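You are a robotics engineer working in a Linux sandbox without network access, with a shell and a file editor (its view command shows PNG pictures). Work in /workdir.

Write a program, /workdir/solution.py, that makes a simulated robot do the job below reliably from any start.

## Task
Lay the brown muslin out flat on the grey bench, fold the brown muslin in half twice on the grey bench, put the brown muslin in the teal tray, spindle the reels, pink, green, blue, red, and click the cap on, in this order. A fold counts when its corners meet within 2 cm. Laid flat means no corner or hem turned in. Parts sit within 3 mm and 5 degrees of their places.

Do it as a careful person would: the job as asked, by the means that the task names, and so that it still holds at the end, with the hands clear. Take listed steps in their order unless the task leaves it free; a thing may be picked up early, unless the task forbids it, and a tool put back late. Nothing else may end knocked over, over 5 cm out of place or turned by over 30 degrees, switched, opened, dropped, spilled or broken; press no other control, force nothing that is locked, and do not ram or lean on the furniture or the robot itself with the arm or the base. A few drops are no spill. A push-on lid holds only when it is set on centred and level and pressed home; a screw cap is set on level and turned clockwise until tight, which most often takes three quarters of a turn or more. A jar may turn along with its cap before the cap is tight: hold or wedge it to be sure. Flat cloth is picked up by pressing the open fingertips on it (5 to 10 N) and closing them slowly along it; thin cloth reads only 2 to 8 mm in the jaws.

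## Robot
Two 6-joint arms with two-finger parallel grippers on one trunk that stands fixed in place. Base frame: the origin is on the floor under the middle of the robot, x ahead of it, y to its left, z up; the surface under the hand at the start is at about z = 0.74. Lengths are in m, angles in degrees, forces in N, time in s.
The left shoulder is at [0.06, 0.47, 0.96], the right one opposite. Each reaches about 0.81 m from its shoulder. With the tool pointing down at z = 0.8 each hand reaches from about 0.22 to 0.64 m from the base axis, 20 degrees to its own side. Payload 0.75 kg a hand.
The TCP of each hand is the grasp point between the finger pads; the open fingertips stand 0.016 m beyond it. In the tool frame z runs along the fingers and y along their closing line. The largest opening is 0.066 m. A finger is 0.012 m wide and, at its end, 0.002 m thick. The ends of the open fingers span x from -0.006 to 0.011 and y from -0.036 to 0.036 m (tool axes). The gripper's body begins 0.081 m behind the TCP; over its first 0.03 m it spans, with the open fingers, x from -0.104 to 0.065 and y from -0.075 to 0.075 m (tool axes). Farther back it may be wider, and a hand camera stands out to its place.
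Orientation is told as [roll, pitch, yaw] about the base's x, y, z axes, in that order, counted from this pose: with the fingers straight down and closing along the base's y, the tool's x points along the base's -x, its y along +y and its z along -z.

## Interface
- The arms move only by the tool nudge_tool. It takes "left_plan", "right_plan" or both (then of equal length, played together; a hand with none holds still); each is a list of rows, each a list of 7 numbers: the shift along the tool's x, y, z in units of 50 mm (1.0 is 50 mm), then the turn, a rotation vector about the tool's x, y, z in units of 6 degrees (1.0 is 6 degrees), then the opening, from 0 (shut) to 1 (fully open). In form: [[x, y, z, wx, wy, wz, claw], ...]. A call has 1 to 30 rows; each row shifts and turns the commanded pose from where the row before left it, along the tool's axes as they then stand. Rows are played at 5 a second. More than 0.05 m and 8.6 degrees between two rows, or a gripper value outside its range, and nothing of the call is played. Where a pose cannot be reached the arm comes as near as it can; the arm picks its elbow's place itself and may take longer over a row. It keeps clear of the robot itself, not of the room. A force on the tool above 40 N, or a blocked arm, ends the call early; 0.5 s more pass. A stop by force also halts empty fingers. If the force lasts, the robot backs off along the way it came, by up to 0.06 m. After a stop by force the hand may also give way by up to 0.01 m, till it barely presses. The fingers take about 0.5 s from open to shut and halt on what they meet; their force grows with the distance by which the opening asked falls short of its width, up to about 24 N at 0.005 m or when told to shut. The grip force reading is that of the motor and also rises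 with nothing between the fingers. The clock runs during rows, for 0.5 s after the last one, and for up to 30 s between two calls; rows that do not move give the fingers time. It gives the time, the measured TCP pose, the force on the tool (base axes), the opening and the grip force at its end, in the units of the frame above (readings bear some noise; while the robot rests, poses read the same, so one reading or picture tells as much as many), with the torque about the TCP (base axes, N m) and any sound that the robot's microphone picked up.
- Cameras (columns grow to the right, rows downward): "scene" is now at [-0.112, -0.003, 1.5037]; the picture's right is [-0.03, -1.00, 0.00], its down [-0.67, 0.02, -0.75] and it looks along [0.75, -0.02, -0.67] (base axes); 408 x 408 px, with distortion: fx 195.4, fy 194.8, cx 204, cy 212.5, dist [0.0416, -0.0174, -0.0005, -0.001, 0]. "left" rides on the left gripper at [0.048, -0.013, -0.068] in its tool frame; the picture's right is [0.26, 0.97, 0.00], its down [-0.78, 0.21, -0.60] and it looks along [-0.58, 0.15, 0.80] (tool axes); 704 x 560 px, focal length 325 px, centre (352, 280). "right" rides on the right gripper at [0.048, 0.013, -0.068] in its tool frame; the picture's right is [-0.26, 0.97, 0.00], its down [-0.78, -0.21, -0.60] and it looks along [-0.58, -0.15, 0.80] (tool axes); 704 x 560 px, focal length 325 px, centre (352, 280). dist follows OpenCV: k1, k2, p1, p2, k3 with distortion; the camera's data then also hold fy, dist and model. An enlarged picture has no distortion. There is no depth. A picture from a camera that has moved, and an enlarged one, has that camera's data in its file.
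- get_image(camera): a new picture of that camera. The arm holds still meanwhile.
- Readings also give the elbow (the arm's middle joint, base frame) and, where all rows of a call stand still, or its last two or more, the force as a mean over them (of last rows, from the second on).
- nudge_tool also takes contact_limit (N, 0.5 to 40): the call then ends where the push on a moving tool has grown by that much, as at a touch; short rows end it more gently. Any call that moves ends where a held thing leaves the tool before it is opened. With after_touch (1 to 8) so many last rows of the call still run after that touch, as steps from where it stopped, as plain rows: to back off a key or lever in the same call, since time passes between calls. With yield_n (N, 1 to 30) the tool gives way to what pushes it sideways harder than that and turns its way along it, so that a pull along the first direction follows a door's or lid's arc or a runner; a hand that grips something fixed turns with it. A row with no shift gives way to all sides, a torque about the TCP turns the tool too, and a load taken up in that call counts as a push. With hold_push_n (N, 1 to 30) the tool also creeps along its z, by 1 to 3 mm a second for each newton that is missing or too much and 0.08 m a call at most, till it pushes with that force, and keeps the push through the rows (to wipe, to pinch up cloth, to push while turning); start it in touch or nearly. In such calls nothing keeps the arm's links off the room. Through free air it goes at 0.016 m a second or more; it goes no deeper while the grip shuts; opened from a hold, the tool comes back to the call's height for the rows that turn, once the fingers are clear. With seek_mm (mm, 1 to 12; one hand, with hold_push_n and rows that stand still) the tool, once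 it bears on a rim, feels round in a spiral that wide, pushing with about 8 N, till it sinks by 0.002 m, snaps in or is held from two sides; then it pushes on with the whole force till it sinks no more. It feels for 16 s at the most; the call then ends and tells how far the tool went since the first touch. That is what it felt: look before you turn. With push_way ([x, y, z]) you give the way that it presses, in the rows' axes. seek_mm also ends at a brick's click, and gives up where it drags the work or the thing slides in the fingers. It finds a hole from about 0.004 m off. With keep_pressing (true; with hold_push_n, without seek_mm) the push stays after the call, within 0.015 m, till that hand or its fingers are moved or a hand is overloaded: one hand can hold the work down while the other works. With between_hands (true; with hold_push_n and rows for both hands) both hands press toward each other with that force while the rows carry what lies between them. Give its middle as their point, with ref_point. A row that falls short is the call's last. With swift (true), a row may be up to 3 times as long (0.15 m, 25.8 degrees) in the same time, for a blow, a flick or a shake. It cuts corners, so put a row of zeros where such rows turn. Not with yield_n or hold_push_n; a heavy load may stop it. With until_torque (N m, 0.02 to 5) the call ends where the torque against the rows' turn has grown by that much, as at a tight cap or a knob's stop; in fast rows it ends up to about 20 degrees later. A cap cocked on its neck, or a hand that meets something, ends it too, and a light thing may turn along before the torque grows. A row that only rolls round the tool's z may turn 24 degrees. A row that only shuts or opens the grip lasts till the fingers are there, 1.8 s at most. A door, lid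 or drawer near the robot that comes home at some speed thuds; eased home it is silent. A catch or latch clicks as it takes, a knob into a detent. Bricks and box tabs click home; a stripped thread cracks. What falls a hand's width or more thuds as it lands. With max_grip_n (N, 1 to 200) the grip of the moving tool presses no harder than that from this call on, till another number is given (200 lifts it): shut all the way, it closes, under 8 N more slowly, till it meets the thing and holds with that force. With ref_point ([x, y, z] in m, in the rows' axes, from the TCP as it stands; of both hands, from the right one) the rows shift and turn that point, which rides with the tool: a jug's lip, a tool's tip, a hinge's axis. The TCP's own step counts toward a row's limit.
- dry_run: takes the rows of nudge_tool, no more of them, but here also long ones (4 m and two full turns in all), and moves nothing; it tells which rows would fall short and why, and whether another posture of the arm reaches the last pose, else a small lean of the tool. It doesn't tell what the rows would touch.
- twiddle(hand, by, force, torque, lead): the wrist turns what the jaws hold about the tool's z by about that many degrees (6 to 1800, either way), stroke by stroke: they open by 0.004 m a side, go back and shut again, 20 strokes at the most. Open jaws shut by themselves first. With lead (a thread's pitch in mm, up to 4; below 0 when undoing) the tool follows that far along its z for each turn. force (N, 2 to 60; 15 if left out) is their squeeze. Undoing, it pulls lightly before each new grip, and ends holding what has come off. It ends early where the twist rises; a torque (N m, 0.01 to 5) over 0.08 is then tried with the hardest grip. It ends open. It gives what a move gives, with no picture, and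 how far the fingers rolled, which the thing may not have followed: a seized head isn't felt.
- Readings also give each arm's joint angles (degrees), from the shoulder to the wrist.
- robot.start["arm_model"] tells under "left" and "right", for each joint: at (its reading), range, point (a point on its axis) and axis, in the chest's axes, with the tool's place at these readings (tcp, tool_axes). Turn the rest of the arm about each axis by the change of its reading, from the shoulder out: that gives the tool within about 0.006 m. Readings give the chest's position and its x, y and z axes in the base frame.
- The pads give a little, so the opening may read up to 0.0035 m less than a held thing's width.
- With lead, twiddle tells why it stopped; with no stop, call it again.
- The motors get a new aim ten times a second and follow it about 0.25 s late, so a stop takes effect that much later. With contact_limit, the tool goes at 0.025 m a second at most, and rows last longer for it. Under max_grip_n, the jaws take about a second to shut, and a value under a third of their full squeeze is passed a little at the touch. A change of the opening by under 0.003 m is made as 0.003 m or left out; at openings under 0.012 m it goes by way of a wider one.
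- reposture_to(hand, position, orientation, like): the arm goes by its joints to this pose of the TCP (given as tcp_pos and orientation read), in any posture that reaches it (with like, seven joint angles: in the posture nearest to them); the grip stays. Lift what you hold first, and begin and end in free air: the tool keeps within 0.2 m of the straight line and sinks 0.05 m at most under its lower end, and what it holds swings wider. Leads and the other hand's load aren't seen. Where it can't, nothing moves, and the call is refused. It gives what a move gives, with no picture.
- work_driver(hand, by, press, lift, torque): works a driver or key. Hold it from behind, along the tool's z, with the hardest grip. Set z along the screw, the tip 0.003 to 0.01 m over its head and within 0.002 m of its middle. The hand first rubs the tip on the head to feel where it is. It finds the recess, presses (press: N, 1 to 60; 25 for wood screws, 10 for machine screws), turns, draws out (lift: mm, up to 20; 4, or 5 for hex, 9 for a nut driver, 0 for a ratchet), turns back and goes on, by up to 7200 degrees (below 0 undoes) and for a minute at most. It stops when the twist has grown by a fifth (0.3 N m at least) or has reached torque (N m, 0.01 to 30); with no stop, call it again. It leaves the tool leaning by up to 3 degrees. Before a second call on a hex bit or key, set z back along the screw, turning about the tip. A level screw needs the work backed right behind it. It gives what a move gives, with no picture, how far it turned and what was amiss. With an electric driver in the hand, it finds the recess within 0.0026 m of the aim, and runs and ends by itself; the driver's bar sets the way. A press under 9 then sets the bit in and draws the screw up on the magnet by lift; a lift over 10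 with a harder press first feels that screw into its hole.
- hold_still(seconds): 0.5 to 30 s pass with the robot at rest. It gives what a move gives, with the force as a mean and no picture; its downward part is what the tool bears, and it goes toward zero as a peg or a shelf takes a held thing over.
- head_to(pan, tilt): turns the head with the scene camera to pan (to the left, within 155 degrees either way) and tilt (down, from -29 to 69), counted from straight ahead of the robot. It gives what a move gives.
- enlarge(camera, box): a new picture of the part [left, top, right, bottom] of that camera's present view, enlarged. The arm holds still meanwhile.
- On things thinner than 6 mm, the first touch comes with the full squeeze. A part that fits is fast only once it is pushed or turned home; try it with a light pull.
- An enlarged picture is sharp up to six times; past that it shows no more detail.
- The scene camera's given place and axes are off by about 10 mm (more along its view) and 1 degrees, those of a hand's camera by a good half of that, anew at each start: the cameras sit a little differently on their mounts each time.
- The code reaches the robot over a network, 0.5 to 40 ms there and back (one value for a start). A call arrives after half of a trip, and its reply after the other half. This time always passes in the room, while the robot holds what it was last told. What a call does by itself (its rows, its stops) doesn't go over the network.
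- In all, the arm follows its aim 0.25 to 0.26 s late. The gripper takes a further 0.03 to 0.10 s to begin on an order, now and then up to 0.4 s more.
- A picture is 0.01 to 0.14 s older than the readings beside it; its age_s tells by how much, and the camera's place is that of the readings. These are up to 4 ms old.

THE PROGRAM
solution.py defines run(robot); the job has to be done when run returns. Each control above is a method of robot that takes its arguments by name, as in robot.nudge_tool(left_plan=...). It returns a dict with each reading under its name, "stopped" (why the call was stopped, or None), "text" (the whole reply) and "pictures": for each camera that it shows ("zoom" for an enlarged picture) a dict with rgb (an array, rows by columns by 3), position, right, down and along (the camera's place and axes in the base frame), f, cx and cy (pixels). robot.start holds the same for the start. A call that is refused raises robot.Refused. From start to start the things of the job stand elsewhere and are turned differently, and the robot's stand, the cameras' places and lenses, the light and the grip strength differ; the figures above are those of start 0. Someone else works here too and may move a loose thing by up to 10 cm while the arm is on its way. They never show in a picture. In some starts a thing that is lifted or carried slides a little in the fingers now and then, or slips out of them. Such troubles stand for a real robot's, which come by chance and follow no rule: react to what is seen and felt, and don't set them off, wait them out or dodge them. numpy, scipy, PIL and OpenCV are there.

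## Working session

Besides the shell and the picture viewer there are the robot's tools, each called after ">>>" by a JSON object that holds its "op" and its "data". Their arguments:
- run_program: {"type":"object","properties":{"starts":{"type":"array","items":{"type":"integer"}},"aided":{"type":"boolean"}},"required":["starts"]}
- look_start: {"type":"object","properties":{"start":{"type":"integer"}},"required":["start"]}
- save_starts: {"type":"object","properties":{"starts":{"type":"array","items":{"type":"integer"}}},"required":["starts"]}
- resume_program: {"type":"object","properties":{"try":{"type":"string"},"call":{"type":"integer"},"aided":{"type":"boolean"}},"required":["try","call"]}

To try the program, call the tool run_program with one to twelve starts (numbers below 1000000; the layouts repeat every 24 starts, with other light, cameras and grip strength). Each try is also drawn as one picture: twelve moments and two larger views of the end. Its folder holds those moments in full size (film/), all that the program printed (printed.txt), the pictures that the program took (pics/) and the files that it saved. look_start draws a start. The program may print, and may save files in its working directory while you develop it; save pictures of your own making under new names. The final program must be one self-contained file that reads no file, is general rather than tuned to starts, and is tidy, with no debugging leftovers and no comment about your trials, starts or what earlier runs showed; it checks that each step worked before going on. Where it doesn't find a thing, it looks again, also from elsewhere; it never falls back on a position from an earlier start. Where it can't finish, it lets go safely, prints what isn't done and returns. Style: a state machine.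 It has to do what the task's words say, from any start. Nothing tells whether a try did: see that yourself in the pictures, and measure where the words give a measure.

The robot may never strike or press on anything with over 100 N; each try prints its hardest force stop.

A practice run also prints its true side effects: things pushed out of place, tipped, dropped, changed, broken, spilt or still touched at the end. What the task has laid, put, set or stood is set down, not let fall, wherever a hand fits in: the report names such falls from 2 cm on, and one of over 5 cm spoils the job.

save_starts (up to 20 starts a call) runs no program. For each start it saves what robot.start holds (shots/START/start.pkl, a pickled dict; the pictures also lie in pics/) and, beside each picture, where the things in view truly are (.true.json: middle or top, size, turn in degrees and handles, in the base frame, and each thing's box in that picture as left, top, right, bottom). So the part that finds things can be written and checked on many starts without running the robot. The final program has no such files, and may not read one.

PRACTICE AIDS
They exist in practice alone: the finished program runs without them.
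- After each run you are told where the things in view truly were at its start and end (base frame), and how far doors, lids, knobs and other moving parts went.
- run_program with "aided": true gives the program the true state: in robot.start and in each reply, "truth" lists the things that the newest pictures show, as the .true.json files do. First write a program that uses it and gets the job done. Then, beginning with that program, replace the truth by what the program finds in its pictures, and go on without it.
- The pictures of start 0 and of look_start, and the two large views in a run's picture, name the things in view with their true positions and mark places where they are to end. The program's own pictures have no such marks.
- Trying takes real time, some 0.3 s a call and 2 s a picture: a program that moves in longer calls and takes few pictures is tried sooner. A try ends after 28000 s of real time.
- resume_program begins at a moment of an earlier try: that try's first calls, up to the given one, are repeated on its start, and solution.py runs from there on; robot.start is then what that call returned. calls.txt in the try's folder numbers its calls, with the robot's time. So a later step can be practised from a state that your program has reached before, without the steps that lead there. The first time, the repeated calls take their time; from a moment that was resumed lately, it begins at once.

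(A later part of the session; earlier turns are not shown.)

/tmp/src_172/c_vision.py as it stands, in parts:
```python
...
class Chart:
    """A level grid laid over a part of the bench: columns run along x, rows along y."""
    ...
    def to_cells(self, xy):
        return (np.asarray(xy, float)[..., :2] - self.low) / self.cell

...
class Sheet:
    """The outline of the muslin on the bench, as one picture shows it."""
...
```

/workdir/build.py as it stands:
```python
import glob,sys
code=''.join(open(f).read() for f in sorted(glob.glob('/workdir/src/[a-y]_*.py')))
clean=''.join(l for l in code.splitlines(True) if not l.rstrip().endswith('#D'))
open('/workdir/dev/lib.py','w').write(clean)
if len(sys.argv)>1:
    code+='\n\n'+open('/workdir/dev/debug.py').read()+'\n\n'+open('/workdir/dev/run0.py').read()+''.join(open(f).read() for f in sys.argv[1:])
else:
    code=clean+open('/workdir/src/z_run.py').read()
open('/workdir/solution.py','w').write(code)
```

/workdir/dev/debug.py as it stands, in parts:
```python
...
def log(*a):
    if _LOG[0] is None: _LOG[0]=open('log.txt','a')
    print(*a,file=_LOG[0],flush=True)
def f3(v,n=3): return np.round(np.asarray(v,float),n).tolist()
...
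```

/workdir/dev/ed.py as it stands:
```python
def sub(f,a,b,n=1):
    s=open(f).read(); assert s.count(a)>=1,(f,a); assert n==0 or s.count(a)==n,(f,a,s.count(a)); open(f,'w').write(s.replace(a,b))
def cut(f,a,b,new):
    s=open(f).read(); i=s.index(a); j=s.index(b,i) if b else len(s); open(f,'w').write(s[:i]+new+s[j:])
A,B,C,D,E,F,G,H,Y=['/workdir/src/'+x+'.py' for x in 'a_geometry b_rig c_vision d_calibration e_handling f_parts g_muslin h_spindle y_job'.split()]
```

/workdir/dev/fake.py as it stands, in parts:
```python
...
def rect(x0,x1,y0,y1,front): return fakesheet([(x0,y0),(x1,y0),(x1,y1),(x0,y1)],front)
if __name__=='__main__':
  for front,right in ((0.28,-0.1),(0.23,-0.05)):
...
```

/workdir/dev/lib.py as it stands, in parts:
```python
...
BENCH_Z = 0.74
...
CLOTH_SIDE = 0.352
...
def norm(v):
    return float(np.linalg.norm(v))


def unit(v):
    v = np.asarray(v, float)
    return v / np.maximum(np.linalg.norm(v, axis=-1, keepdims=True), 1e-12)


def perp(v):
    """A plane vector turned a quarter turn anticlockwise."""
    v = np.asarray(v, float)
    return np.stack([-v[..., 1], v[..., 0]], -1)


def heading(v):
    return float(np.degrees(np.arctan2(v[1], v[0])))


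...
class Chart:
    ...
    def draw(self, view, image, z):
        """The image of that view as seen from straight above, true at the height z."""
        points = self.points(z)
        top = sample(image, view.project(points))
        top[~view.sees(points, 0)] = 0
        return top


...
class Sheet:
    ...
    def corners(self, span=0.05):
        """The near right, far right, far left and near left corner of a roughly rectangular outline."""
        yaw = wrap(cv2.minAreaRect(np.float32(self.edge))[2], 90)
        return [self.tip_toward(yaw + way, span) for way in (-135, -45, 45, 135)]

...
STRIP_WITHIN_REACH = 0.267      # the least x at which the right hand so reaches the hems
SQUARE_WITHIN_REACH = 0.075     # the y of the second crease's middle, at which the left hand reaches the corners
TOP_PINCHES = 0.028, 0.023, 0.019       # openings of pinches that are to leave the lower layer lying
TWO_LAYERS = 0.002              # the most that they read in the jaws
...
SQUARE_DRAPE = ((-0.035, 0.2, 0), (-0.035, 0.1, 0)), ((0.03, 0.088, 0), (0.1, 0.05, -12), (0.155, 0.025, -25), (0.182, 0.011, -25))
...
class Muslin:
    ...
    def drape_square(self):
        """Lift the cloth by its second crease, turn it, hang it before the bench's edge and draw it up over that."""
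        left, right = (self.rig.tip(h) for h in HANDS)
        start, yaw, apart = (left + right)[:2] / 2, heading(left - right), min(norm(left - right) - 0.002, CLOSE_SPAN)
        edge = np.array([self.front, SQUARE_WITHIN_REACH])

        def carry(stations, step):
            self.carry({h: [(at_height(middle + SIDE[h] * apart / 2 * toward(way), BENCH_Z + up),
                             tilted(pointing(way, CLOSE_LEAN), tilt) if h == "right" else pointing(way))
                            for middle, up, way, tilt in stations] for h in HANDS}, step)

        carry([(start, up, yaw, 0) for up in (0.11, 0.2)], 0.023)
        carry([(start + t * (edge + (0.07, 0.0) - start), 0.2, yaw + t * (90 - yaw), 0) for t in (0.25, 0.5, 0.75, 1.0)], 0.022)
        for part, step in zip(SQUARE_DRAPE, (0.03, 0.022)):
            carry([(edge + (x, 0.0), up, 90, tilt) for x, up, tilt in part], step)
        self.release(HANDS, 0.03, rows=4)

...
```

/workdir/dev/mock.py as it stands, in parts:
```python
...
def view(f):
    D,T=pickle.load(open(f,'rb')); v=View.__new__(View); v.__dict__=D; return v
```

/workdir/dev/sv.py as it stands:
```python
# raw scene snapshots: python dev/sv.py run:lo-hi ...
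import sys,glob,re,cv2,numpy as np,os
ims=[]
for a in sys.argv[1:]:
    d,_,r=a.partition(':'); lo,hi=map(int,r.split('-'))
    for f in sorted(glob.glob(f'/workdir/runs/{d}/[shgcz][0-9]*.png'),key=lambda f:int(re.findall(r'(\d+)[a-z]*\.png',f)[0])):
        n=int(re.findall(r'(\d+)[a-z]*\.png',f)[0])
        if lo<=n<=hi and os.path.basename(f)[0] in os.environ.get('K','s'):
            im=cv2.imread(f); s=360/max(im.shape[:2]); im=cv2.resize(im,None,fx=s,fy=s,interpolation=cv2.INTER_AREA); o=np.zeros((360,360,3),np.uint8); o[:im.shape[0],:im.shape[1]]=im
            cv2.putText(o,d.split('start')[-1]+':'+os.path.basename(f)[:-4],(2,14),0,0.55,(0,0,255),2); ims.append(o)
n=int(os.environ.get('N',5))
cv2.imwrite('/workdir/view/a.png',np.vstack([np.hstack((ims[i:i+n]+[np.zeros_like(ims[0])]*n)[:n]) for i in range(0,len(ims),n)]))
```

```bash
cd /workdir; export OMP_NUM_THREADS=1; cat > /tmp/e1.py <<'E'
exec(open('/workdir/dev/ed.py').read())
sub(G,"edge = np.array([self.front, SQUARE_WITHIN_REACH])","edge = np.array([self.front, SQUARE_WITHIN_REACH[1]])")
sub(G,"SQUARE_WITHIN_REACH = 0.075     # the y of the second crease's middle, at which the left hand reaches the corners\n","SQUARE_WITHIN_REACH = 0.435, 0.075      # the least x, and the y, of the second crease at which the left hand reaches the corners\n")
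sub(G,"""        for part, step in zip(SQUARE_DRAPE, (0.03, 0.022)):
""","""        hang, draw = SQUARE_DRAPE
        draw += ((max(SQUARE_WITHIN_REACH[0] - self.front, draw[-1][0] + 0.001), *draw[-1][1:]),)
        for part, step in ((hang, 0.03), (draw, 0.022)):
""")
E
python /tmp/e1.py; cat > dev/t65.py <<'E'
def STOP(job,t): return job.state in('move_tray_back','move_tray_aside','fold_once','spread') or t>150
E
python build.py dev/t65.py; python dev/names.py; cat /tmp/sm.py | head -30; python /tmp/sm.py 2>&1 | tail -20
```

```text
UNUSED _copy
UNUSED persistent_id
UNUSED persistent_load
UNUSED reducer_override
exec(open('/workdir/dev/mock.py').read())
def sheet_of(m,f):
    v=view(f); return Sheet(v,Chart((m.front - 0.002, -0.45), (0.95, m.right + 0.75), 0.0015),np.array([m.front+0.1,0.05]),0.004)
Rig.look=lambda s,h:None; Rig.scene_view=lambda s,*a:None
R='/workdir/runs/'
for run,f,k in (('172_start47',None,0),('172_start28','s596',0)):
    job=load(R+run,3); m=job.muslin; m.rig.robot.width={'left':0.005,'right':0.003}; m.rig.jaws={h:0.03 for h in HANDS}
    L=open(R+run+'/log.txt').read().splitlines(); i=[i for i,l in enumerate(L) if l.startswith('== checkpoint') and ' stow ' in l][0]
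    sh=sheet_of(m,R+run+'/'+L[i+1].split()[0]+'.pkl'); m.see_close=lambda *a:sh
    park(m.rig); t=m.rig.reading['time_s']; print(run); m.lay_in_tray(sh,np.array([0.45,0.31,0.])); print(m.rig.reading['time_s']-t)
    print([ (round(lean_of(reachable_pose(m.rig,'left',at_height(np.array([.45,.31])+a*toward(-45),BENCH_Z+u),pointing(-45))[1]))) for a,u in TRAY_ROUTE])
    slide_tray(m.rig,np.array([m.front+0.135,m.right+0.67,0]),[np.array([0.45,0.31,0.])])
172_start47
  bite 0.022 True
  bite 0.022 True
  pressed across [0.266, -0.056] yaw -131 [93 t151.1] left tip[0.2605, -0.0482, 0.7204] lean2 F[3.0, 0.1, -1.0] w0.066
  shut [95 t153.7] left tip[0.2681, -0.0598, 0.7636] lean1 F[3.0, 0.1, -1.0] w0.005
  lifted [96 t156.5] left tip[0.3131, -0.0049, 1.0005] lean1 F[3.0, 0.1, -1.0] w0.005
26.0
[0, 0, 0, 0, 0, 0, 0]
  tray gripped [109 t174.5] left tip[0.361, 0.7424, 0.7494] lean1 F[3.0, 0.1, -1.0] w0.005
172_start28
Traceback (most recent call last):
  File "/tmp/sm.py", line 10, in <module>
    park(m.rig); t=m.rig.reading['time_s']; print(run); m.lay_in_tray(sh,np.array([0.45,0.31,0.])); print(m.rig.reading['time_s']-t)
                                                        ~~~~~~~~~~~~~^^^^^^^^^^^^^^^^^^^^^^^^^^^^^
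  File "<string>", line 1916, in lay_in_tray
  File "<string>", line 1905, in take_corners
  File "<string>", line 1899, in corner_grip
Trouble: the corners of the muslin do not fit between the fingers
```

>>> {"op": "resume_program", "data": {"try": "146_start12", "call": 341, "aided": true}}

```text
start 12: the program ran to its end; ended at 657 s after 80 calls; force stops 0; side effects: none; picture: runs/174_start12/film.png
truly, at the start (base frame, m): brown muslin middle [0.494, 0.033, 0.765], its own corners [[0.455, 0.028, 0.743], [0.511, -0.055, 0.751], [0.499, 0.109, 0.772], [0.479, 0.162, 0.741]], 17% lying open; grey bench top [0.63, 0.085, 0.74], turned -90.0 degrees; tray top [0.469, 0.299, 0.745], turned -88.0 degrees; pink lace reel middle [0.295, -0.105, 0.756], turned 167.0 degrees; green lace reel middle [0.37, -0.334, 0.756], turned 179.0 degrees; blue lace reel middle [0.344, -0.193, 0.76], turned -66.0 degrees; red lace reel middle [0.32, -0.268, 0.76], turned -90.0 degrees; wooden end cap middle [0.37, -0.09, 0.749], turned -159.0 degrees; small project board middle [0.42, -0.22, 0.744], turned -90.0 degrees; reel spindle middle [0.51, -0.195, 0.805], turned -90.0 degrees; teal tray middle [0.469, 0.299, 0.755], turned -88.0 degrees
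truly, at the end (base frame, m): brown muslin middle [0.441, 0.316, 0.75], its own corners [[0.518, 0.228, 0.746], [0.519, 0.238, 0.746], [0.528, 0.24, 0.753], [0.52, 0.229, 0.757]], 25% lying open; grey bench top [0.63, 0.085, 0.74], turned -90.0 degrees; tray top [0.453, 0.312, 0.745], turned -90.0 degrees; pink lace reel middle [0.295, -0.105, 0.756], turned 167.0 degrees; green lace reel middle [0.37, -0.334, 0.756], turned 179.0 degrees; blue lace reel middle [0.344, -0.193, 0.76], turned -66.0 degrees; red lace reel middle [0.32, -0.268, 0.76], turned -90.0 degrees; small project board middle [0.42, -0.22, 0.744], turned -90.0 degrees; teal tray middle [0.453, 0.312, 0.755], turned -90.0 degrees; reel spindle middle [0.51, -0.195, 0.805], turned -90.0 degrees; yellow t-shirt middle [0.602, 0.594, 0.772], its own corners (two of the hem, then the upper outer ends) [[0.541, 0.566, 0.741], [0.6, 0.601, 0.741], [0.652, 0.499, 0.741], [0.534, 0.662, 0.741]], the middle of its top edge [0.684, 0.579, 0.745], 19% lying open
```

```bash
cd /workdir; export OMP_NUM_THREADS=1; cat runs/174_start12/log.txt | cut -c1-220; K=sgh N=4 python dev/sv.py 174_start12:350-430
```

```text
restore /workdir/runs/146_start12/ck_0341_fold_twice.pkl 0.0002
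s342 share 0.51 (0.282,-0.072 a95 c1.8 b4.9) (0.448,-0.068 a103 c1.8 b2.4) (0.463,0.280 a85 c1.3 b1.8) (0.284,0.281 a95 c0.8 b0.0)
     true [[0.285, -0.071, 0.748], [0.298, -0.073, 0.741], [0.283, 0.278, 0.748], [0.285, 0.283, 0.741]] open 0.5 top 0.756
   folded 1 [-10.0, -3.0, 3.0, 1.0] 1.01
  pressed edge [0.444, 0.106] yaw 1 [351 t552.8] left tip[0.4446, 0.1062, 0.7443] lean0 F[1.3, -0.2, 9.2] w0.0418
  shut [353 t561.7] left tip[0.4414, 0.1042, 0.766] lean0 F[-0.7, 0.4, -2.5] w0.0018
s356 share 0.46 (0.317,-0.045 a93 c1.0 b5.6) (0.491,-0.058 a103 c1.7 b2.9) (0.494,0.269 a84 c0.8 b2.8) (0.315,0.244 a96 c0.9 b0.0)
     true [[0.32, -0.044, 0.748], [0.332, -0.047, 0.741], [0.315, 0.239, 0.748], [0.313, 0.245, 0.741]] open 0.44 top 0.773
  pleat 0.063 -0.005
  pleat shut [368 t576.5] right tip[0.3411, 0.0991, 0.7472] lean27 F[3.4, 6.8, 3.8] w0.0029
   ridge [-13.0, 3.0, 7.0] [4.0, 13.0, -8.0] low [0.334, -0.047] [0.307, 0.227] top 0.769
== checkpoint 370 gripped2 576.5
   lifted [10.0, -18.0, -13.0] [20.0, -8.0, -13.0] [10.0, -8.0, -13.0] low [0.321, 0.102] [0.321, 0.102] [0.321, 0.102] top 0.955
  lifted w 0.0018 0.0027 [0.154, 0.004, 0.01]
   laid [-17.0, 11.0, -6.0] [-14.0, 22.0, -6.0] [-18.0, 11.0, -5.0] low [0.305, -0.033] [0.305, -0.033] [0.305, -0.033] top 0.768
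== checkpoint 380 fetch_tray 597.5
s381 share 0.26 (0.288,-0.026 a105 c4.4 b5.6) (0.464,0.001 a105 c1.0 b0.0) (0.448,0.165 a92 c1.0 b0.0) (0.273,0.143 a107 c4.8 b7.5)
     true [[0.288, -0.022, 0.741], [0.291, -0.011, 0.741], [0.305, -0.033, 0.747], [0.287, -0.022, 0.742]] open 0.26 top 0.768
   folded 2 [2.0, -11.0, 0.0, -6.0] 1.04
  tray [0.365, 0.621, 0.6] true [0.366, 0.622, 0.755]
  tray gripped [388 t605.2] left tip[0.3644, 0.7442, 0.7567] lean0 F[-0.2, -0.8, 2.0] w0.0046
== checkpoint 393 fetch_tray 614.6
s394 share 0.26 (0.288,-0.025 a107 c3.9 b4.6) (0.464,0.001 a105 c0.9 b0.0) (0.448,0.165 a93 c0.9 b2.0) (0.274,0.145 a104 c4.4 b8.9)
     true [[0.288, -0.022, 0.741], [0.291, -0.011, 0.741], [0.305, -0.033, 0.747], [0.287, -0.022, 0.742]] open 0.26 top 0.768
   folded 2 [1.0, -11.0, -0.0, -5.0] 1.04
  tray [0.448, 0.309, -0.024] true [0.452, 0.311, 0.755]
== checkpoint 395 stow 614.6
s396 share 0.26 (0.288,-0.026 a105 c4.4 b5.7) (0.464,0.000 a105 c0.9 b0.0) (0.448,0.165 a93 c0.9 b2.2) (0.273,0.143 a107 c4.9 b7.6)
     true [[0.288, -0.022, 0.741], [0.291, -0.011, 0.741], [0.305, -0.033, 0.747], [0.287, -0.022, 0.742]] open 0.26 top 0.768
  bite 0.02 True
  bite 0.02 True
  pressed across [0.302, -0.019] yaw -130 [405 t626.9] left tip[0.3019, -0.0171, 0.7424] lean0 F[-0.2, -2.9, 10.1] w0.0654
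  shut [407 t631.9] left tip[0.3035, -0.0168, 0.7587] lean0 F[0.7, -0.9, -2.6] w0.0018
   corners [0.0, 0.0, -3.0] [4.0, 5.0, -11.0] [2.0, 3.0, -2.0] low [0.301, -0.021] [0.301, -0.021] [0.301, -0.021] top 0.782
   lifted [-0.0, -1.0, -2.0] [4.0, 5.0, -11.0] [2.0, 2.0, -2.0] low [0.343, 0.032] [0.343, 0.032] [0.343, 0.032] top 1.037
  lifted [412 t635.6] left tip[0.3451, 0.0349, 1.0161] lean0 F[-4.4, 6.1, -3.3] w0.0018
   laid [-10.0, -12.0, -7.0] [-9.0, -2.0, -7.0] [-8.0, -11.0, 4.0] low [0.526, 0.239] [0.526, 0.239] [0.526, 0.239] top 0.774
== checkpoint 419 check_tray 656.8
  tray [0.448, 0.31, -0.009] true [0.452, 0.311, 0.755]
s421 share 0.24 (0.365,0.235 a105 c2.5 b2.9) (0.534,0.234 a64 c5.1 b6.1) (0.526,0.408 a96 c0.5 b3.2) (0.356,0.412 a92 c2.4 b5.7)
     true [[0.516, 0.227, 0.746], [0.517, 0.237, 0.746], [0.526, 0.239, 0.753], [0.518, 0.228, 0.757]] open 0.25 top 0.774
   folded 2 [-7.0, -2.0, -6.0, 1.0] 0.98
== checkpoint 421 move_tray_back 656.8
```

View /workdir/view/a.png

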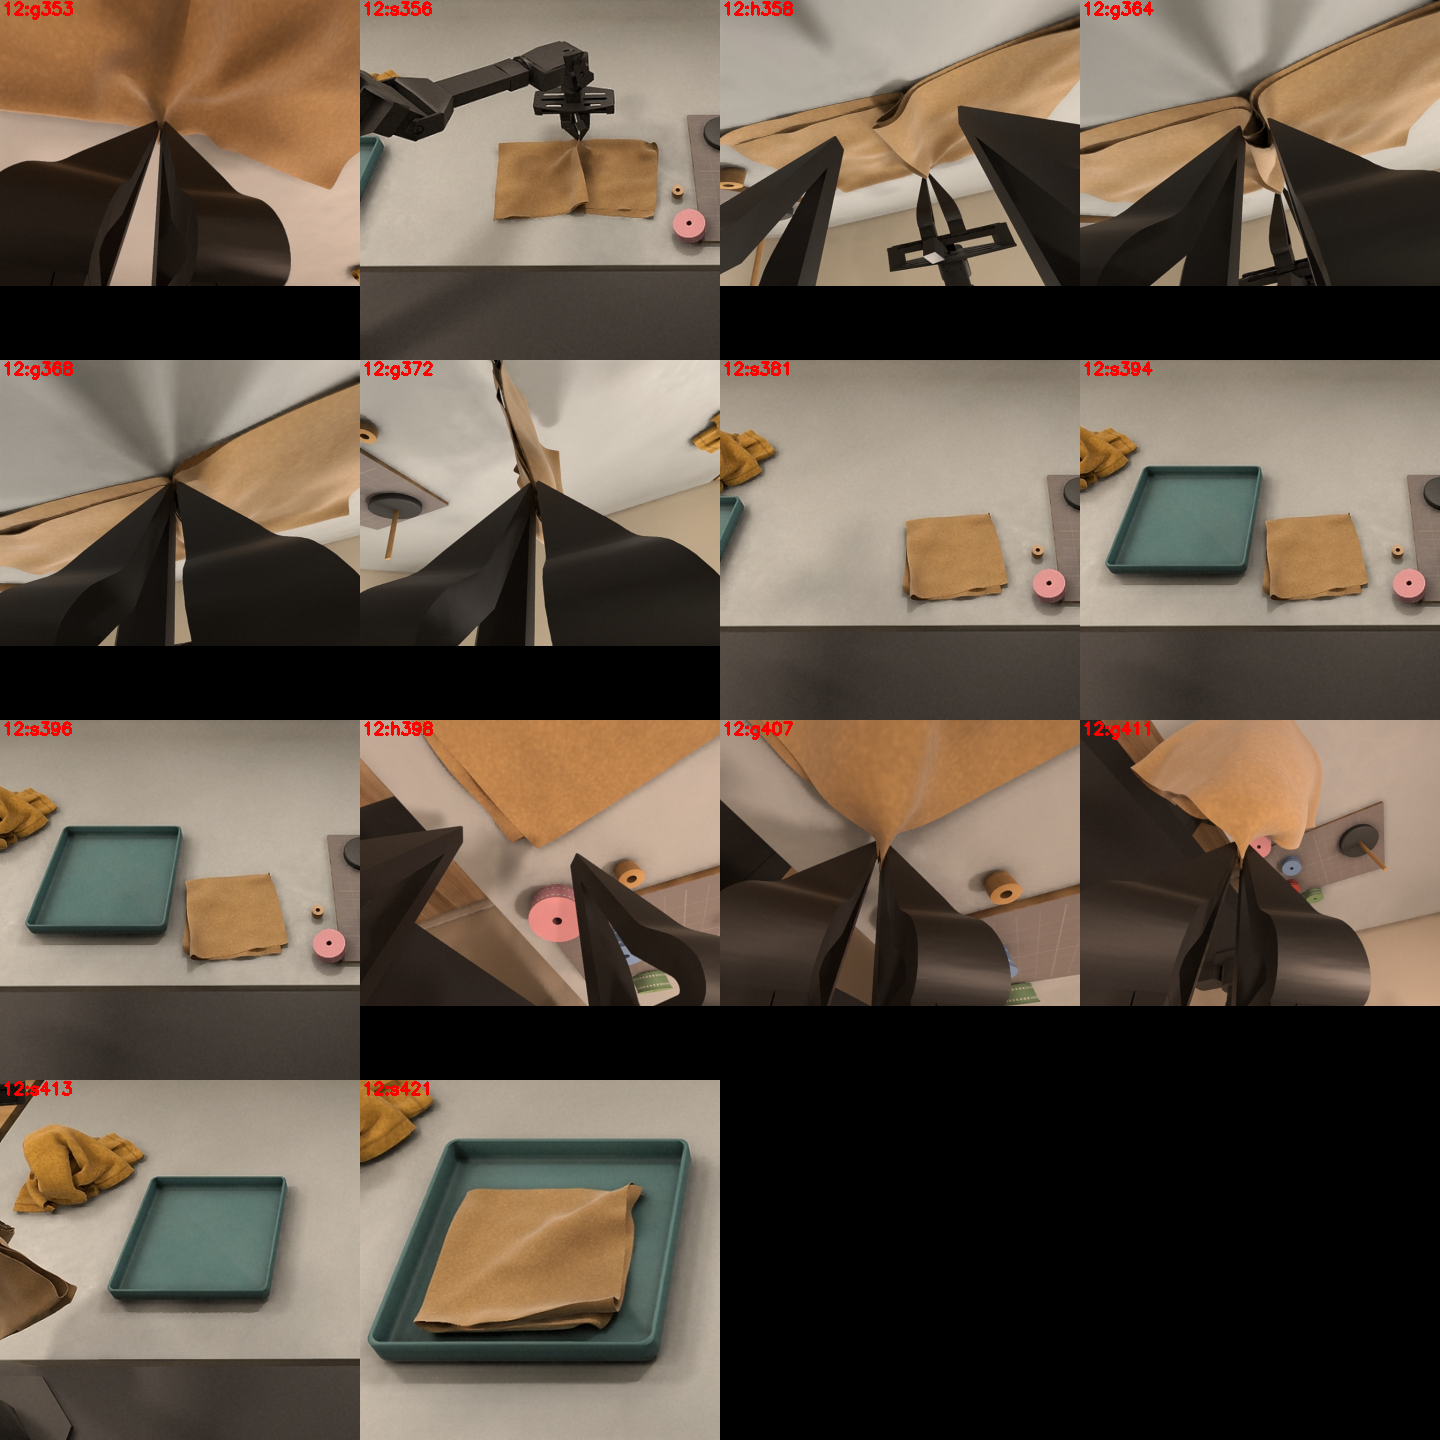

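```bash
cd /workdir; cat dev/tl.sh; bash dev/tl.sh 172 | cut -c1-900; cat dev/t64.py
```

```text
for s in $(ls -d runs/$1_start* | sort -V); do echo "${s#runs/} $(grep -E "== checkpoint|TROUBLE|Traceback" $s/log.txt | awk '/TROUBLE/{printf "[!%s] ", substr($0,9,60); next} /Traceback/{printf "[CRASH] "; next} {printf "%s@%d ", $4, $5}' | sed 's/move_tray_aside/mta/g; s/thread_reel/tr/g; s/check_reel/cr/g; s/mta@[0-9]* spread/sp/g; s/overhang/oh/g; s/triangle/tri/g; s/gripped[23]*@[0-9]* //g')"; done
172_start24 mta@66 sp@92 tri@156 sp@191 oh@225 sp@249 fold_once@249 fold_twice@292 [!fold_twice no upright pleat has risen in the middle of the s] spread@320 oh@357 [!spread the muslin has not opened out] spread@370 tri@436 sp@474 oh@511 sp@535 fold_once@535 fold_twice@589 fetch_tray@645 sp@645 tri@756 [!spread the right hand cannot reach [0.6  0.05 0.75]] spread@796 tri@901 sp@945 oh@980 sp@1004 sp@1062 sp@1108 oh@1140 sp@1163 mta@1226 
172_start26 mta@66 mta@110 sp@128 tri@199 sp@235 oh@271 sp@295 sp@342 oh@374 sp@398 fold_once@398 fold_twice@444 fetch_tray@502 fetch_tray@519 stow@519 [!stow the fingers did not catch the crease] check_tray@590 fetch_tray@590 fetch_tray@601 stow@601 [!stow the fingers did not catch the crease] check_tray@691 fetch_tray@691 mta@691 sp@709 tri@818 sp@852 tri@910 sp@947 oh@983 sp@1006 fold_once@1006 fold_twice@1051 [!fold_twice no upright pleat has risen in the middle of the s] spread@1072 oh@1105 sp@1129 fold_once@1129 fold_twice@1169 [!fold_twice no upright pleat has risen in the middle of the s] spread@1191 oh@1226 [!spread the muslin has not opened out] spread@1240 
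172_start27 mta@67 [!mta the muslin is not where it was seen] mta@83 mta@117 sp@136 tri@196 sp@229 sp@275 sp@322 tri@376 sp@411 oh@449 [!spread the muslin has not opened out] spread@463 tri@525 sp@559 oh@590 sp@614 fold_once@614 fold_twice@657 fetch_tray@712 fetch_tray@730 stow@730 check_tray@801 mta@801 mta@837 sp@855 tri@914 sp@948 oh@987 sp@1012 fold_once@1012 fold_twice@1057 [!fold_twice no upright pleat has risen in the middle of the s] spread@1089 oh@1127 sp@1152 fold_once@1152 fold_twice@1195 [!fold_twice no upright pleat has risen in the middle of the s] spread@1216 
172_start28 mta@67 mta@92 sp@107 tri@167 sp@203 tri@264 [!spread the muslin's edge is not where it was seen] spread@288 tri@351 sp@392 oh@430 sp@454 fold_once@454 fold_twice@496 [!fold_twice no upright pleat has risen in the middle of the s] spread@519 oh@554 sp@578 fold_once@578 fold_twice@632 fetch_tray@692 sp@692 tri@757 sp@797 oh@830 sp@854 fold_once@854 fold_twice@909 fetch_tray@968 fetch_tray@986 stow@986 check_tray@1037 mta@1037 mta@1072 mta@1091 sp@1104 tri@1169 mta@1205 
172_start29 mta@66 mta@90 mta@105 sp@119 tri@178 sp@213 oh@251 sp@276 fold_once@276 fold_twice@322 fetch_tray@383 fetch_tray@401 stow@401 [!stow the fingers did not catch the crease] check_tray@480 fetch_tray@480 stow@480 [!stow the fingers did not catch the crease] check_tray@559 fetch_tray@559 stow@559 check_tray@628 move_tray_back@628 move_tray_back@644 find_spindle@644 tr@647 cr@690 tr@692 cr@725 tr@727 cr@763 tr@766 cr@795 put_cap_on@797 put_cap_on@853 check_cap@903 done@911 
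172_start32 mta@66 sp@87 tri@162 sp@198 oh@230 sp@254 fold_once@254 fold_twice@297 [!fold_twice no upright pleat has risen in the middle of the s] spread@321 oh@352 sp@377 fold_once@377 fold_twice@421 fetch_tray@476 fetch_tray@493 stow@493 check_tray@544 move_tray_back@544 move_tray_back@556 find_spindle@556 tr@560 cr@589 tr@591 cr@623 tr@625 cr@658 tr@661 cr@689 put_cap_on@691 [!put_cap_on the cap part is no longer where it was seen] check_cap@716 put_cap_on@719 check_cap@762 done@770 
172_start33 mta@66 mta@113 sp@129 tri@202 sp@250 tri@312 sp@348 oh@381 sp@405 fold_once@405 fold_twice@448 [!fold_twice no upright pleat has risen in the middle of the s] spread@471 oh@510 [!spread the muslin has not opened out] spread@523 [!spread the muslin is not where it was seen] spread@535 [!spread the muslin is not where it was seen] spread@547 [!spread the muslin is not where it was seen] spread@559 [!spread the muslin is not where it was seen] spread@571 [!spread the muslin is not where it was seen] spread@580 [!spread the muslin is not where it was seen] spread@592 [!spread the muslin slipped out of the fingers] spread@663 tri@730 sp@764 sp@815 tri@894 sp@931 oh@965 sp@989 fold_once@989 fold_twice@1031 fetch_tray@1087 sp@1087 tri@1158 sp@1193 oh@1227 mta@1250 
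172_start35 mta@66 sp@86 tri@148 sp@181 oh@218 sp@242 fold_once@242 fold_twice@286 [!fold_twice no upright pleat has risen in the middle of the s] spread@309 oh@342 [!spread the muslin has not opened out] spread@355 tri@416 sp@454 oh@486 sp@510 sp@559 sp@611 oh@650 sp@674 sp@717 tri@775 sp@810 oh@842 sp@866 sp@912 sp@963 oh@1000 sp@1025 sp@1073 tri@1137 sp@1175 [!spread the muslin slipped out of the fingers] spread@1219 
172_start39 mta@67 sp@91 tri@152 sp@187 oh@225 sp@249 sp@293 oh@327 sp@351 fold_once@351 fold_twice@393 [!fold_twice no upright pleat has risen in the middle of the s] spread@417 oh@451 [!spread the muslin has not opened out] spread@465 tri@537 sp@579 oh@617 sp@641 sp@684 oh@720 sp@744 sp@791 oh@827 sp@851 fold_once@851 fold_twice@903 [!fold_twice the corners of the first fold do not meet] spread@904 tri@964 sp@1005 tri@1067 sp@1102 oh@1136 sp@1161 fold_once@1161 fold_twice@1203 
172_start45 mta@66 sp@90 tri@148 sp@183 [!spread the right hand cannot reach [0.6  0.03 0.75]] spread@225 tri@292 sp@328 oh@360 sp@384 fold_once@384 fold_twice@426 [!fold_twice no upright pleat has risen in the middle of the s] spread@449 oh@483 [!spread the muslin has not opened out] spread@496 tri@555 sp@590 oh@628 sp@652 fold_once@652 fold_twice@697 fetch_tray@755 sp@755 tri@840 sp@874 tri@938 sp@973 tri@1035 sp@1076 tri@1138 sp@1174 oh@1215 mta@1239 
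172_start46 mta@68 sp@91 tri@152 sp@187 sp@235 oh@267 sp@291 fold_once@291 fold_twice@335 [!fold_twice no upright pleat has risen in the middle of the s] spread@357 oh@393 [!spread the muslin has not opened out] spread@406 tri@510 sp@542 sp@588 oh@635 [!spread the muslin has not opened out] spread@648 tri@760 sp@795 sp@844 oh@879 sp@903 sp@945 oh@981 sp@1004 oh@1039 [!spread the muslin has not opened out] spread@1052 tri@1118 sp@1155 oh@1194 mta@1218 
172_start47 mta@66 [!mta the muslin is not where it was seen] mta@82 mta@126 sp@143 tri@238 sp@276 oh@306 sp@330 fold_once@330 fold_twice@377 fetch_tray@431 fetch_tray@449 stow@449 check_tray@508 move_tray_back@508 move_tray_back@522 find_spindle@522 tr@525 cr@567 tr@569 cr@599 tr@602 [!tr the blue part is no longer where it was seen] cr@614 tr@617 cr@648 tr@651 cr@679 put_cap_on@682 put_cap_on@725 check_cap@769 done@776 
def STOP(job,t): return t>1200
def corner_looks(job,tag,hand,yaw):
    rig=job.rig; m=job.muslin; rig.call('get_image',camera='scene'); c=tcorners(rig); p=c[:,:2].mean(0)
    log('  >>',tag,'spread',round(1000*max(norm(a-b) for a in c for b in c)))
    if max(norm(a-b) for a in c for b in c)>0.06: return
    save(f'z{rig.ncall:03d}{tag}',rig.scene_view(at_height(p+np.array([[-.03,-.03],[.08,.08]]),BENCH_Z)))
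    try:
        pose=reachable_pose(rig,hand,at_height(p-0.03*toward(yaw),BENCH_Z+0.06),pointing(yaw))
        travel(rig,{hand:pose},0.88,opening={hand:FULL_OPENING},step=0.045); save(f'c{rig.ncall:03d}{tag}',rig.look(hand))
    except Trouble as t: log('  look',t)
    park(rig)
_ft=Job.fold_twice; _st=Job.stow
def fold_twice(self):
    s=_ft(self); corner_looks(self,'bench','right',60); return s
def stow(self):
    s=_st(self); corner_looks(self,'tray','left',20); return s
Job.fold_twice=fold_twice; Job.stow=stow
```

```bash
cd /workdir; export OMP_NUM_THREADS=1; cat > dev/sq.py <<'E'
# top-down views of the squares on the bench with true corners
exec(open('/workdir/dev/mock.py').read())
import re
R='/workdir/runs/'; ims=[]; CASES=[]
for d in sorted(glob.glob(R+'17[2-9]_start*'))+sorted(glob.glob(R+'1[4-7][0-9]_start*'))[::-1]:
    if not os.path.exists(d+'/log.txt') or any(c[0]==d for c in CASES): continue
    L=open(d+'/log.txt').read().splitlines()
    for i,l in enumerate(L):
        if l.startswith('== checkpoint') and ' fetch_tray ' in l and i+2<len(L) and any(' laid ' in x for x in L[max(i-4,0):i]) and L[i+1].startswith('s') and 'true' in L[i+2] and not any('check_tray' in x for x in L[max(i-6,0):i]):
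            CASES.append((d,L[i+1].split()[0],np.array(eval(L[i+2].split('true')[1].split('open')[0]))))
def sheet_of(d,f):
    v=view(d+'/'+f+'.pkl'); return Sheet(v,Chart((0.2, -0.45), (0.95, 0.7), 0.0015),np.array([0.38,0.05]),0.004)
if __name__=='__main__':
  print(len(CASES))
  for d,f,c in CASES[:30]:
    try: sh=sheet_of(d,f)
    except Exception as e: print(d,e); continue
    m=sh.middle; ch=Chart(m-0.13,m+0.13,0.001); im=ch.draw(sh.view,sh.view.rgb,BENCH_Z+0.004).astype(np.uint8)[...,::-1].copy()
    for k,p in enumerate(c): cv2.circle(im,tuple(int(x) for x in ch.to_cells(p[:2])),2,(255,0,0) if p[2]<0.745 else (0,0,255),-1)
    im=cv2.resize(im,(260,260)); s=max(norm(a-b) for a in c for b in c)
    cv2.putText(im,f"{d.split('/')[-1].replace('start','')} {s*1000:.0f}",(2,14),0,0.5,(0,0,255),1); ims.append(im)
  n=6; cv2.imwrite('/workdir/view/a.png',np.vstack([np.hstack((ims[i:i+n]+[np.zeros_like(ims[0])]*n)[:n]) for i in range(0,len(ims),n)]))
E
python dev/sq.py; sed -n 1,60p src/c_vision.py
```

```text
24


# ---------------------------------------------------------------- seeing

# Hue range (degrees), saturation range and least brightness, relative to the grey of the bench.
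COLOURS = {"pink": (-28, -1, 0.17, 0.45, 0.55), "red": (-4, 14, 0.46, 0.85, 0.3), "green": (72, 125, 0.15, 0.6, 0.3),
           "blue": (204, 232, 0.19, 0.6, 0.3), "teal": (165, 203, 0.13, 0.75, 0.15), "brown": (19, 42, 0.27, 0.85, 0.1),
           "wood": (19, 42, 0.27, 0.85, 0.25), "board": (-60, 24, 0.035, 0.17, 0.5)}


def sample(image, uv):
    """Bilinear values of the image at the pixels."""
    uv = np.asarray(uv, np.float32)
    flat = uv.reshape(len(uv), -1, 2)
    values = cv2.remap(image, flat[..., 0], flat[..., 1], cv2.INTER_LINEAR, borderMode=cv2.BORDER_REPLICATE)
    return values.reshape(uv.shape[:-1] + image.shape[2:])


def bench_grey(view):
    """The colour that the grey bench has in this picture."""
    grid = np.stack(np.meshgrid(np.arange(0.3, 0.9, 0.01), np.arange(-0.6, 0.5, 0.01)), -1).reshape(-1, 2)
    points = at_height(grid, BENCH_Z)
    colours = sample(view.rgb, view.project(points[view.sees(points)])[:, None])[:, 0].astype(float)
    low, high = np.percentile(colours.min(1), [55, 90])
    return np.median(colours[(colours.min(1) >= low) & (colours.min(1) <= high)], 0)


def hsv_of(rgb, grey):
    return cv2.cvtColor(cv2.GaussianBlur(rgb.astype(np.float32), (0, 0), 0.7) / np.float32(grey), cv2.COLOR_RGB2HSV)


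def colour_mask(hsv, name):
    low, high, pale, rich, dark = COLOURS[name]
    return (((hsv[..., 0] - low) % 360 <= high - low) & (hsv[..., 1] >= pale) & (hsv[..., 1] <= rich)
            & (hsv[..., 2] >= dark)).astype(np.uint8)


def disc(radius):
    return cv2.getStructuringElement(cv2.MORPH_ELLIPSE, (2 * radius + 1,) * 2)


def opened(mask, radius):
    return cv2.morphologyEx(mask, cv2.MORPH_OPEN, disc(radius))


def closed(mask, radius):
    return cv2.morphologyEx(mask, cv2.MORPH_CLOSE, disc(radius))


def blobs(mask, least=1):
    """The connected parts of a mask as (mask, area, centre), largest first."""
    count, labels, stats, centres = cv2.connectedComponentsWithStats(mask)
    order = sorted(range(1, count), key=lambda k: -stats[k, cv2.CC_STAT_AREA])[:12]
    return [((labels == k).astype(np.uint8), stats[k, cv2.CC_STAT_AREA], centres[k])
            for k in order if stats[k, cv2.CC_STAT_AREA] >= least]


def outline(mask):
    return max(cv2.findContours(mask, cv2.RETR_EXTERNAL, cv2.CHAIN_APPROX_NONE)[0], key=len)[:, 0]
```

View /workdir/view/a.png

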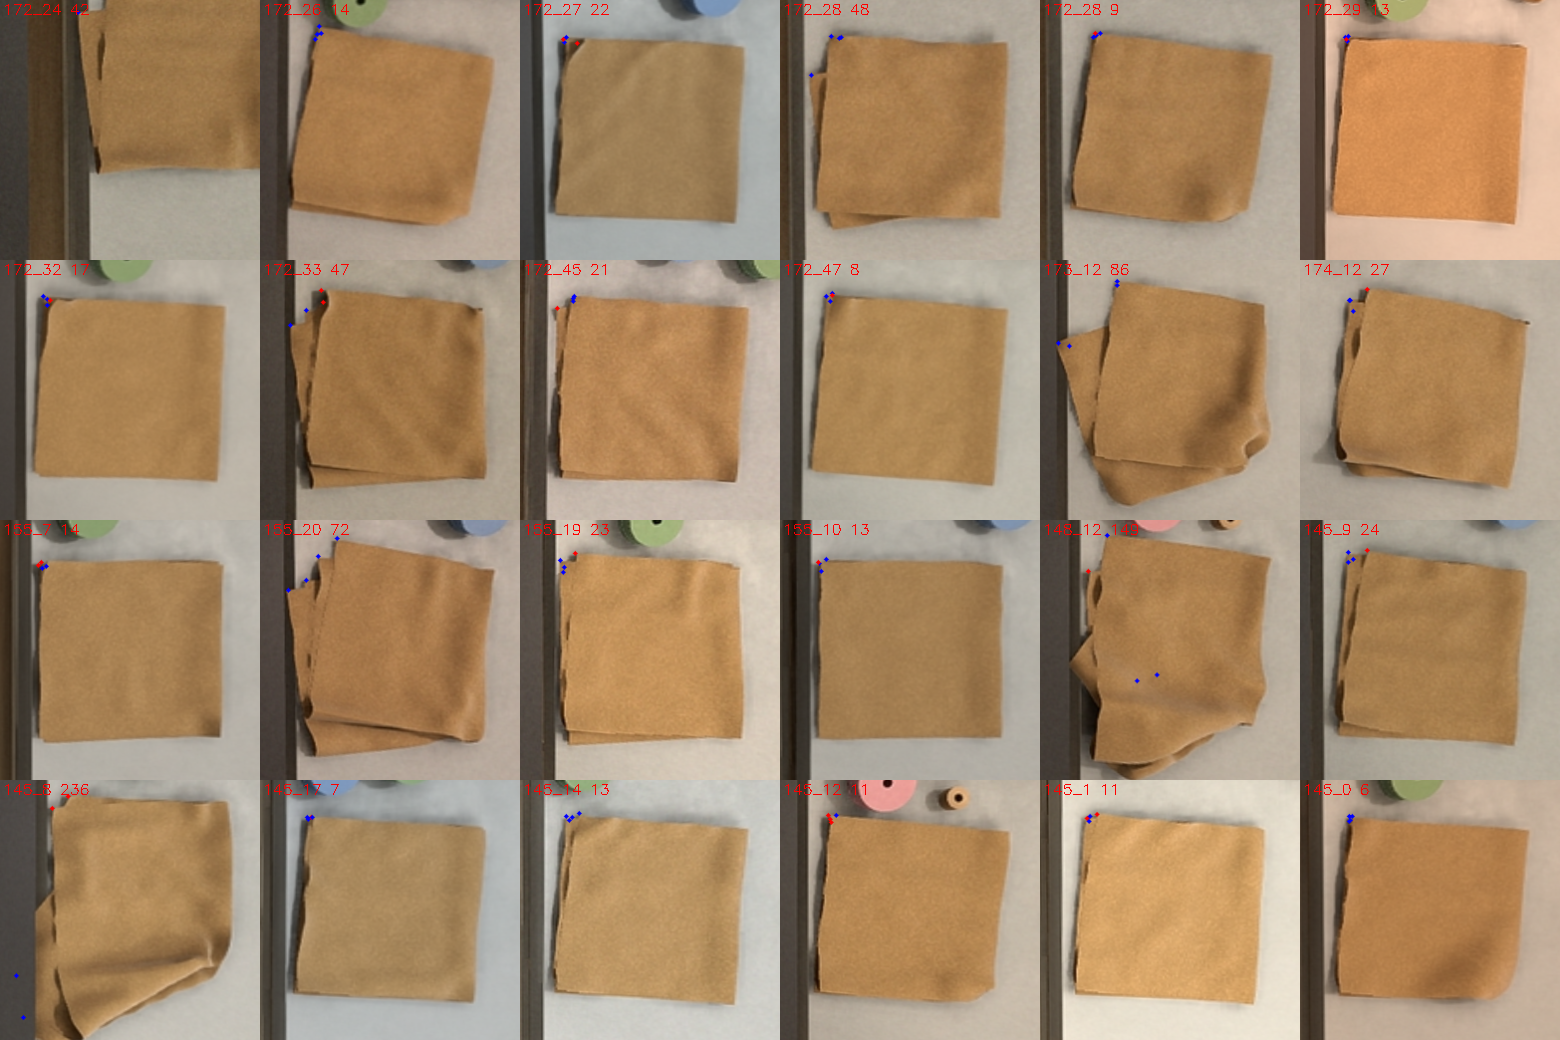

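```bash
cd /workdir; export OMP_NUM_THREADS=1; cat > /tmp/q.py <<'E'
__name__='x'
exec(open('/workdir/dev/sq.py').read())
out=[]
for d,f,c in CASES:
    front=0.28 if int(d.split('start')[1])%24 in (0,1,4,6,7,10,11,13,14,15,17,21) else 0.228
    v=view(d+'/'+f+'.pkl'); sh=Sheet(v,Chart((front-0.002, -0.45), (0.95, 0.7), 0.0015),np.array([0.38,0.05]),0.004)
    t=sh.corners(); u=unit(t[0].point-t[2].corner)
    u=unit(t[0].corner-t[2].corner)
    dep=(sh.edge@u).max()-sh.edge@u; ac=sh.edge@perp(u)
    w=[np.ptp(ac[dep<k])-2*k for k in (0.012,0.018,0.025,0.035)]
    s2=max(norm((a-b)[:2]) for a in c for b in c); s3=max(norm(a-b) for a in c for b in c)
    over=np.array([norm(a.corner - b.corner) for a, b in zip(t, t[1:] + t[:1])])-CLOTH_SIDE/2
    out.append((s2,f"{d.split('/')[-1]:12} 2d {s2*1000:3.0f} 3d {s3*1000:3.0f} w {f3(np.array(w)*1000,0)} a{t[0].angle:.0f} c{t[0].crooked*1000:.1f} b{t[0].blunt*1000:.1f} share {sh.share*4:.2f} over {f3(over*1000,0)} ang {[round(x.angle) for x in t]} bl {[round(x.blunt*1000) for x in t]} yaw {heading(u):.0f}"))
for _,l in sorted(out): print(l)
E
python /tmp/q.py
```

```text
145_start17  2d   5 3d   7 w [8.0, 9.0, 7.0, 6.0] a91 c0.9 b4.1 share 1.03 over [4.0, -1.0, 6.0, 2.0] ang [91, 88, 88, 90] bl [4, 5, 2, 3] yaw -132
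172_start29  2d   5 3d  13 w [7.0, 5.0, 7.0, 7.0] a90 c0.6 b3.6 share 1.06 over [6.0, 0.0, 9.0, 3.0] ang [90, 89, 89, 88] bl [4, 2, 0, 5] yaw -132
145_start0   2d   6 3d   6 w [3.0, 4.0, 6.0, 6.0] a93 c0.6 b0.0 share 1.02 over [3.0, -9.0, -5.0, 2.0] ang [93, 89, 106, 94] bl [0, 0, 6, 4] yaw -131
155_start7   2d   8 3d  14 w [10.0, 10.0, 9.0, 9.0] a90 c0.1 b5.4 share 1.07 over [8.0, -3.0, 6.0, 5.0] ang [90, 91, 93, 89] bl [5, 3, 0, 5] yaw -137
172_start28  2d   8 3d   9 w [8.0, 9.0, 11.0, 11.0] a94 c0.7 b3.6 share 1.03 over [5.0, -16.0, 1.0, 1.0] ang [94, 89, 114, 91] bl [4, 3, 4, 3] yaw -130
172_start47  2d   8 3d   8 w [4.0, 6.0, 7.0, 8.0] a93 c0.6 b2.6 share 1.06 over [5.0, -1.0, 8.0, 1.0] ang [93, 92, 88, 89] bl [3, 2, 2, 4] yaw -131
145_start12  2d   9 3d  11 w [7.0, 8.0, 6.0, 4.0] a88 c1.0 b4.5 share 1.03 over [8.0, -13.0, 3.0, 4.0] ang [88, 89, 105, 91] bl [5, 3, 6, 3] yaw -132
172_start32  2d  10 3d  17 w [1.0, 2.0, 3.0, 3.0] a92 c1.0 b0.0 share 1.06 over [5.0, -2.0, 8.0, 2.0] ang [92, 92, 91, 90] bl [0, 2, 2, 5] yaw -134
145_start1   2d  11 3d  11 w [9.0, 9.0, 9.0, 7.0] a88 c1.4 b5.9 share 1.06 over [5.0, -1.0, 7.0, 5.0] ang [88, 91, 90, 90] bl [6, 4, 2, 5] yaw -132
155_start10  2d  13 3d  13 w [8.0, 6.0, 7.0, 7.0] a90 c0.7 b4.4 share 1.06 over [5.0, -4.0, 8.0, 4.0] ang [90, 96, 90, 89] bl [4, 0, 3, 4] yaw -136
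145_start14  2d  13 3d  13 w [8.0, 9.0, 10.0, 11.0] a94 c1.1 b3.9 share 1.05 over [5.0, -2.0, 6.0, 1.0] ang [94, 89, 92, 92] bl [4, 2, 0, 4] yaw -132
172_start26  2d  14 3d  14 w [10.0, 7.0, 6.0, 3.0] a82 c1.7 b7.0 share 1.06 over [6.0, -15.0, 5.0, 12.0] ang [82, 92, 112, 91] bl [7, 4, 3, 5] yaw -128
172_start27  2d  15 3d  22 w [5.0, 5.0, 6.0, 9.0] a94 c1.0 b2.2 share 1.05 over [5.0, -2.0, 7.0, -1.0] ang [94, 90, 91, 88] bl [2, 4, 2, 4] yaw -133
172_start45  2d  21 3d  21 w [18.0, 16.0, 14.0, 13.0] a98 c5.3 b7.1 share 1.07 over [15.0, -3.0, 5.0, 0.0] ang [98, 88, 90, 93] bl [7, 2, 3, 4] yaw -135
155_start19  2d  22 3d  23 w [12.0, 11.0, 9.0, 9.0] a93 c3.2 b5.7 share 1.08 over [2.0, -3.0, -0.0, 13.0] ang [93, 97, 91, 97] bl [6, 3, 2, 3] yaw -135
145_start9   2d  22 3d  24 w [8.0, 8.0, 8.0, 6.0] a93 c1.9 b3.2 share 1.06 over [5.0, -4.0, 1.0, 7.0] ang [93, 95, 89, 97] bl [3, 3, 2, 2] yaw -131
174_start12  2d  26 3d  27 w [23.0, 21.0, 21.0, 22.0] a109 c4.0 b4.4 share 1.04 over [2.0, -12.0, -1.0, -5.0] ang [109, 105, 93, 104] bl [4, 0, 0, 9] yaw -130
172_start24  2d  42 3d  42 w [25.0, 26.0, 22.0, 21.0] a128 c4.6 b0.0 share 1.09 over [-12.0, -5.0, 4.0, 10.0] ang [128, 96, 94, 95] bl [0, 4, 0, 0] yaw -132
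172_start33  2d  47 3d  47 w [16.0, 40.0, 42.0, 35.0] a137 c2.6 b0.0 share 1.12 over [19.0, -6.0, 2.0, -25.0] ang [137, 101, 90, 95] bl [0, 4, 3, 2] yaw -145
172_start28  2d  48 3d  48 w [7.0, 29.0, 29.0, 25.0] a117 c3.9 b0.0 share 1.10 over [-6.0, -3.0, -5.0, 19.0] ang [117, 88, 95, 100] bl [0, 2, 0, 6] yaw -132
155_start20  2d  71 3d  72 w [61.0, 59.0, 57.0, 53.0] a121 c4.4 b0.0 share 1.20 over [-21.0, -8.0, -4.0, 42.0] ang [121, 100, 89, 100] bl [0, 0, 4, 0] yaw -125
173_start12  2d  86 3d  86 w [9.0, 15.0, 68.0, 64.0] a111 c3.9 b0.0 share 1.14 over [25.0, -41.0, -8.0, -2.0] ang [111, 105, 125, 101] bl [0, 0, 2, 6] yaw -154
148_start12  2d 149 3d 149 w [7.0, 24.0, 24.0, 22.0] a111 c3.6 b1.6 share 1.19 over [-21.0, -20.0, -7.0, 48.0] ang [111, 95, 131, 129] bl [2, 0, 0, 0] yaw -128
145_start8   2d 227 3d 236 w [21.0, 19.0, 17.0, 17.0] a96 c4.5 b7.9 share 1.26 over [1.0, -2.0, 15.0, 76.0] ang [96, 96, 130, 68] bl [8, 0, 3, 4] yaw -134
```

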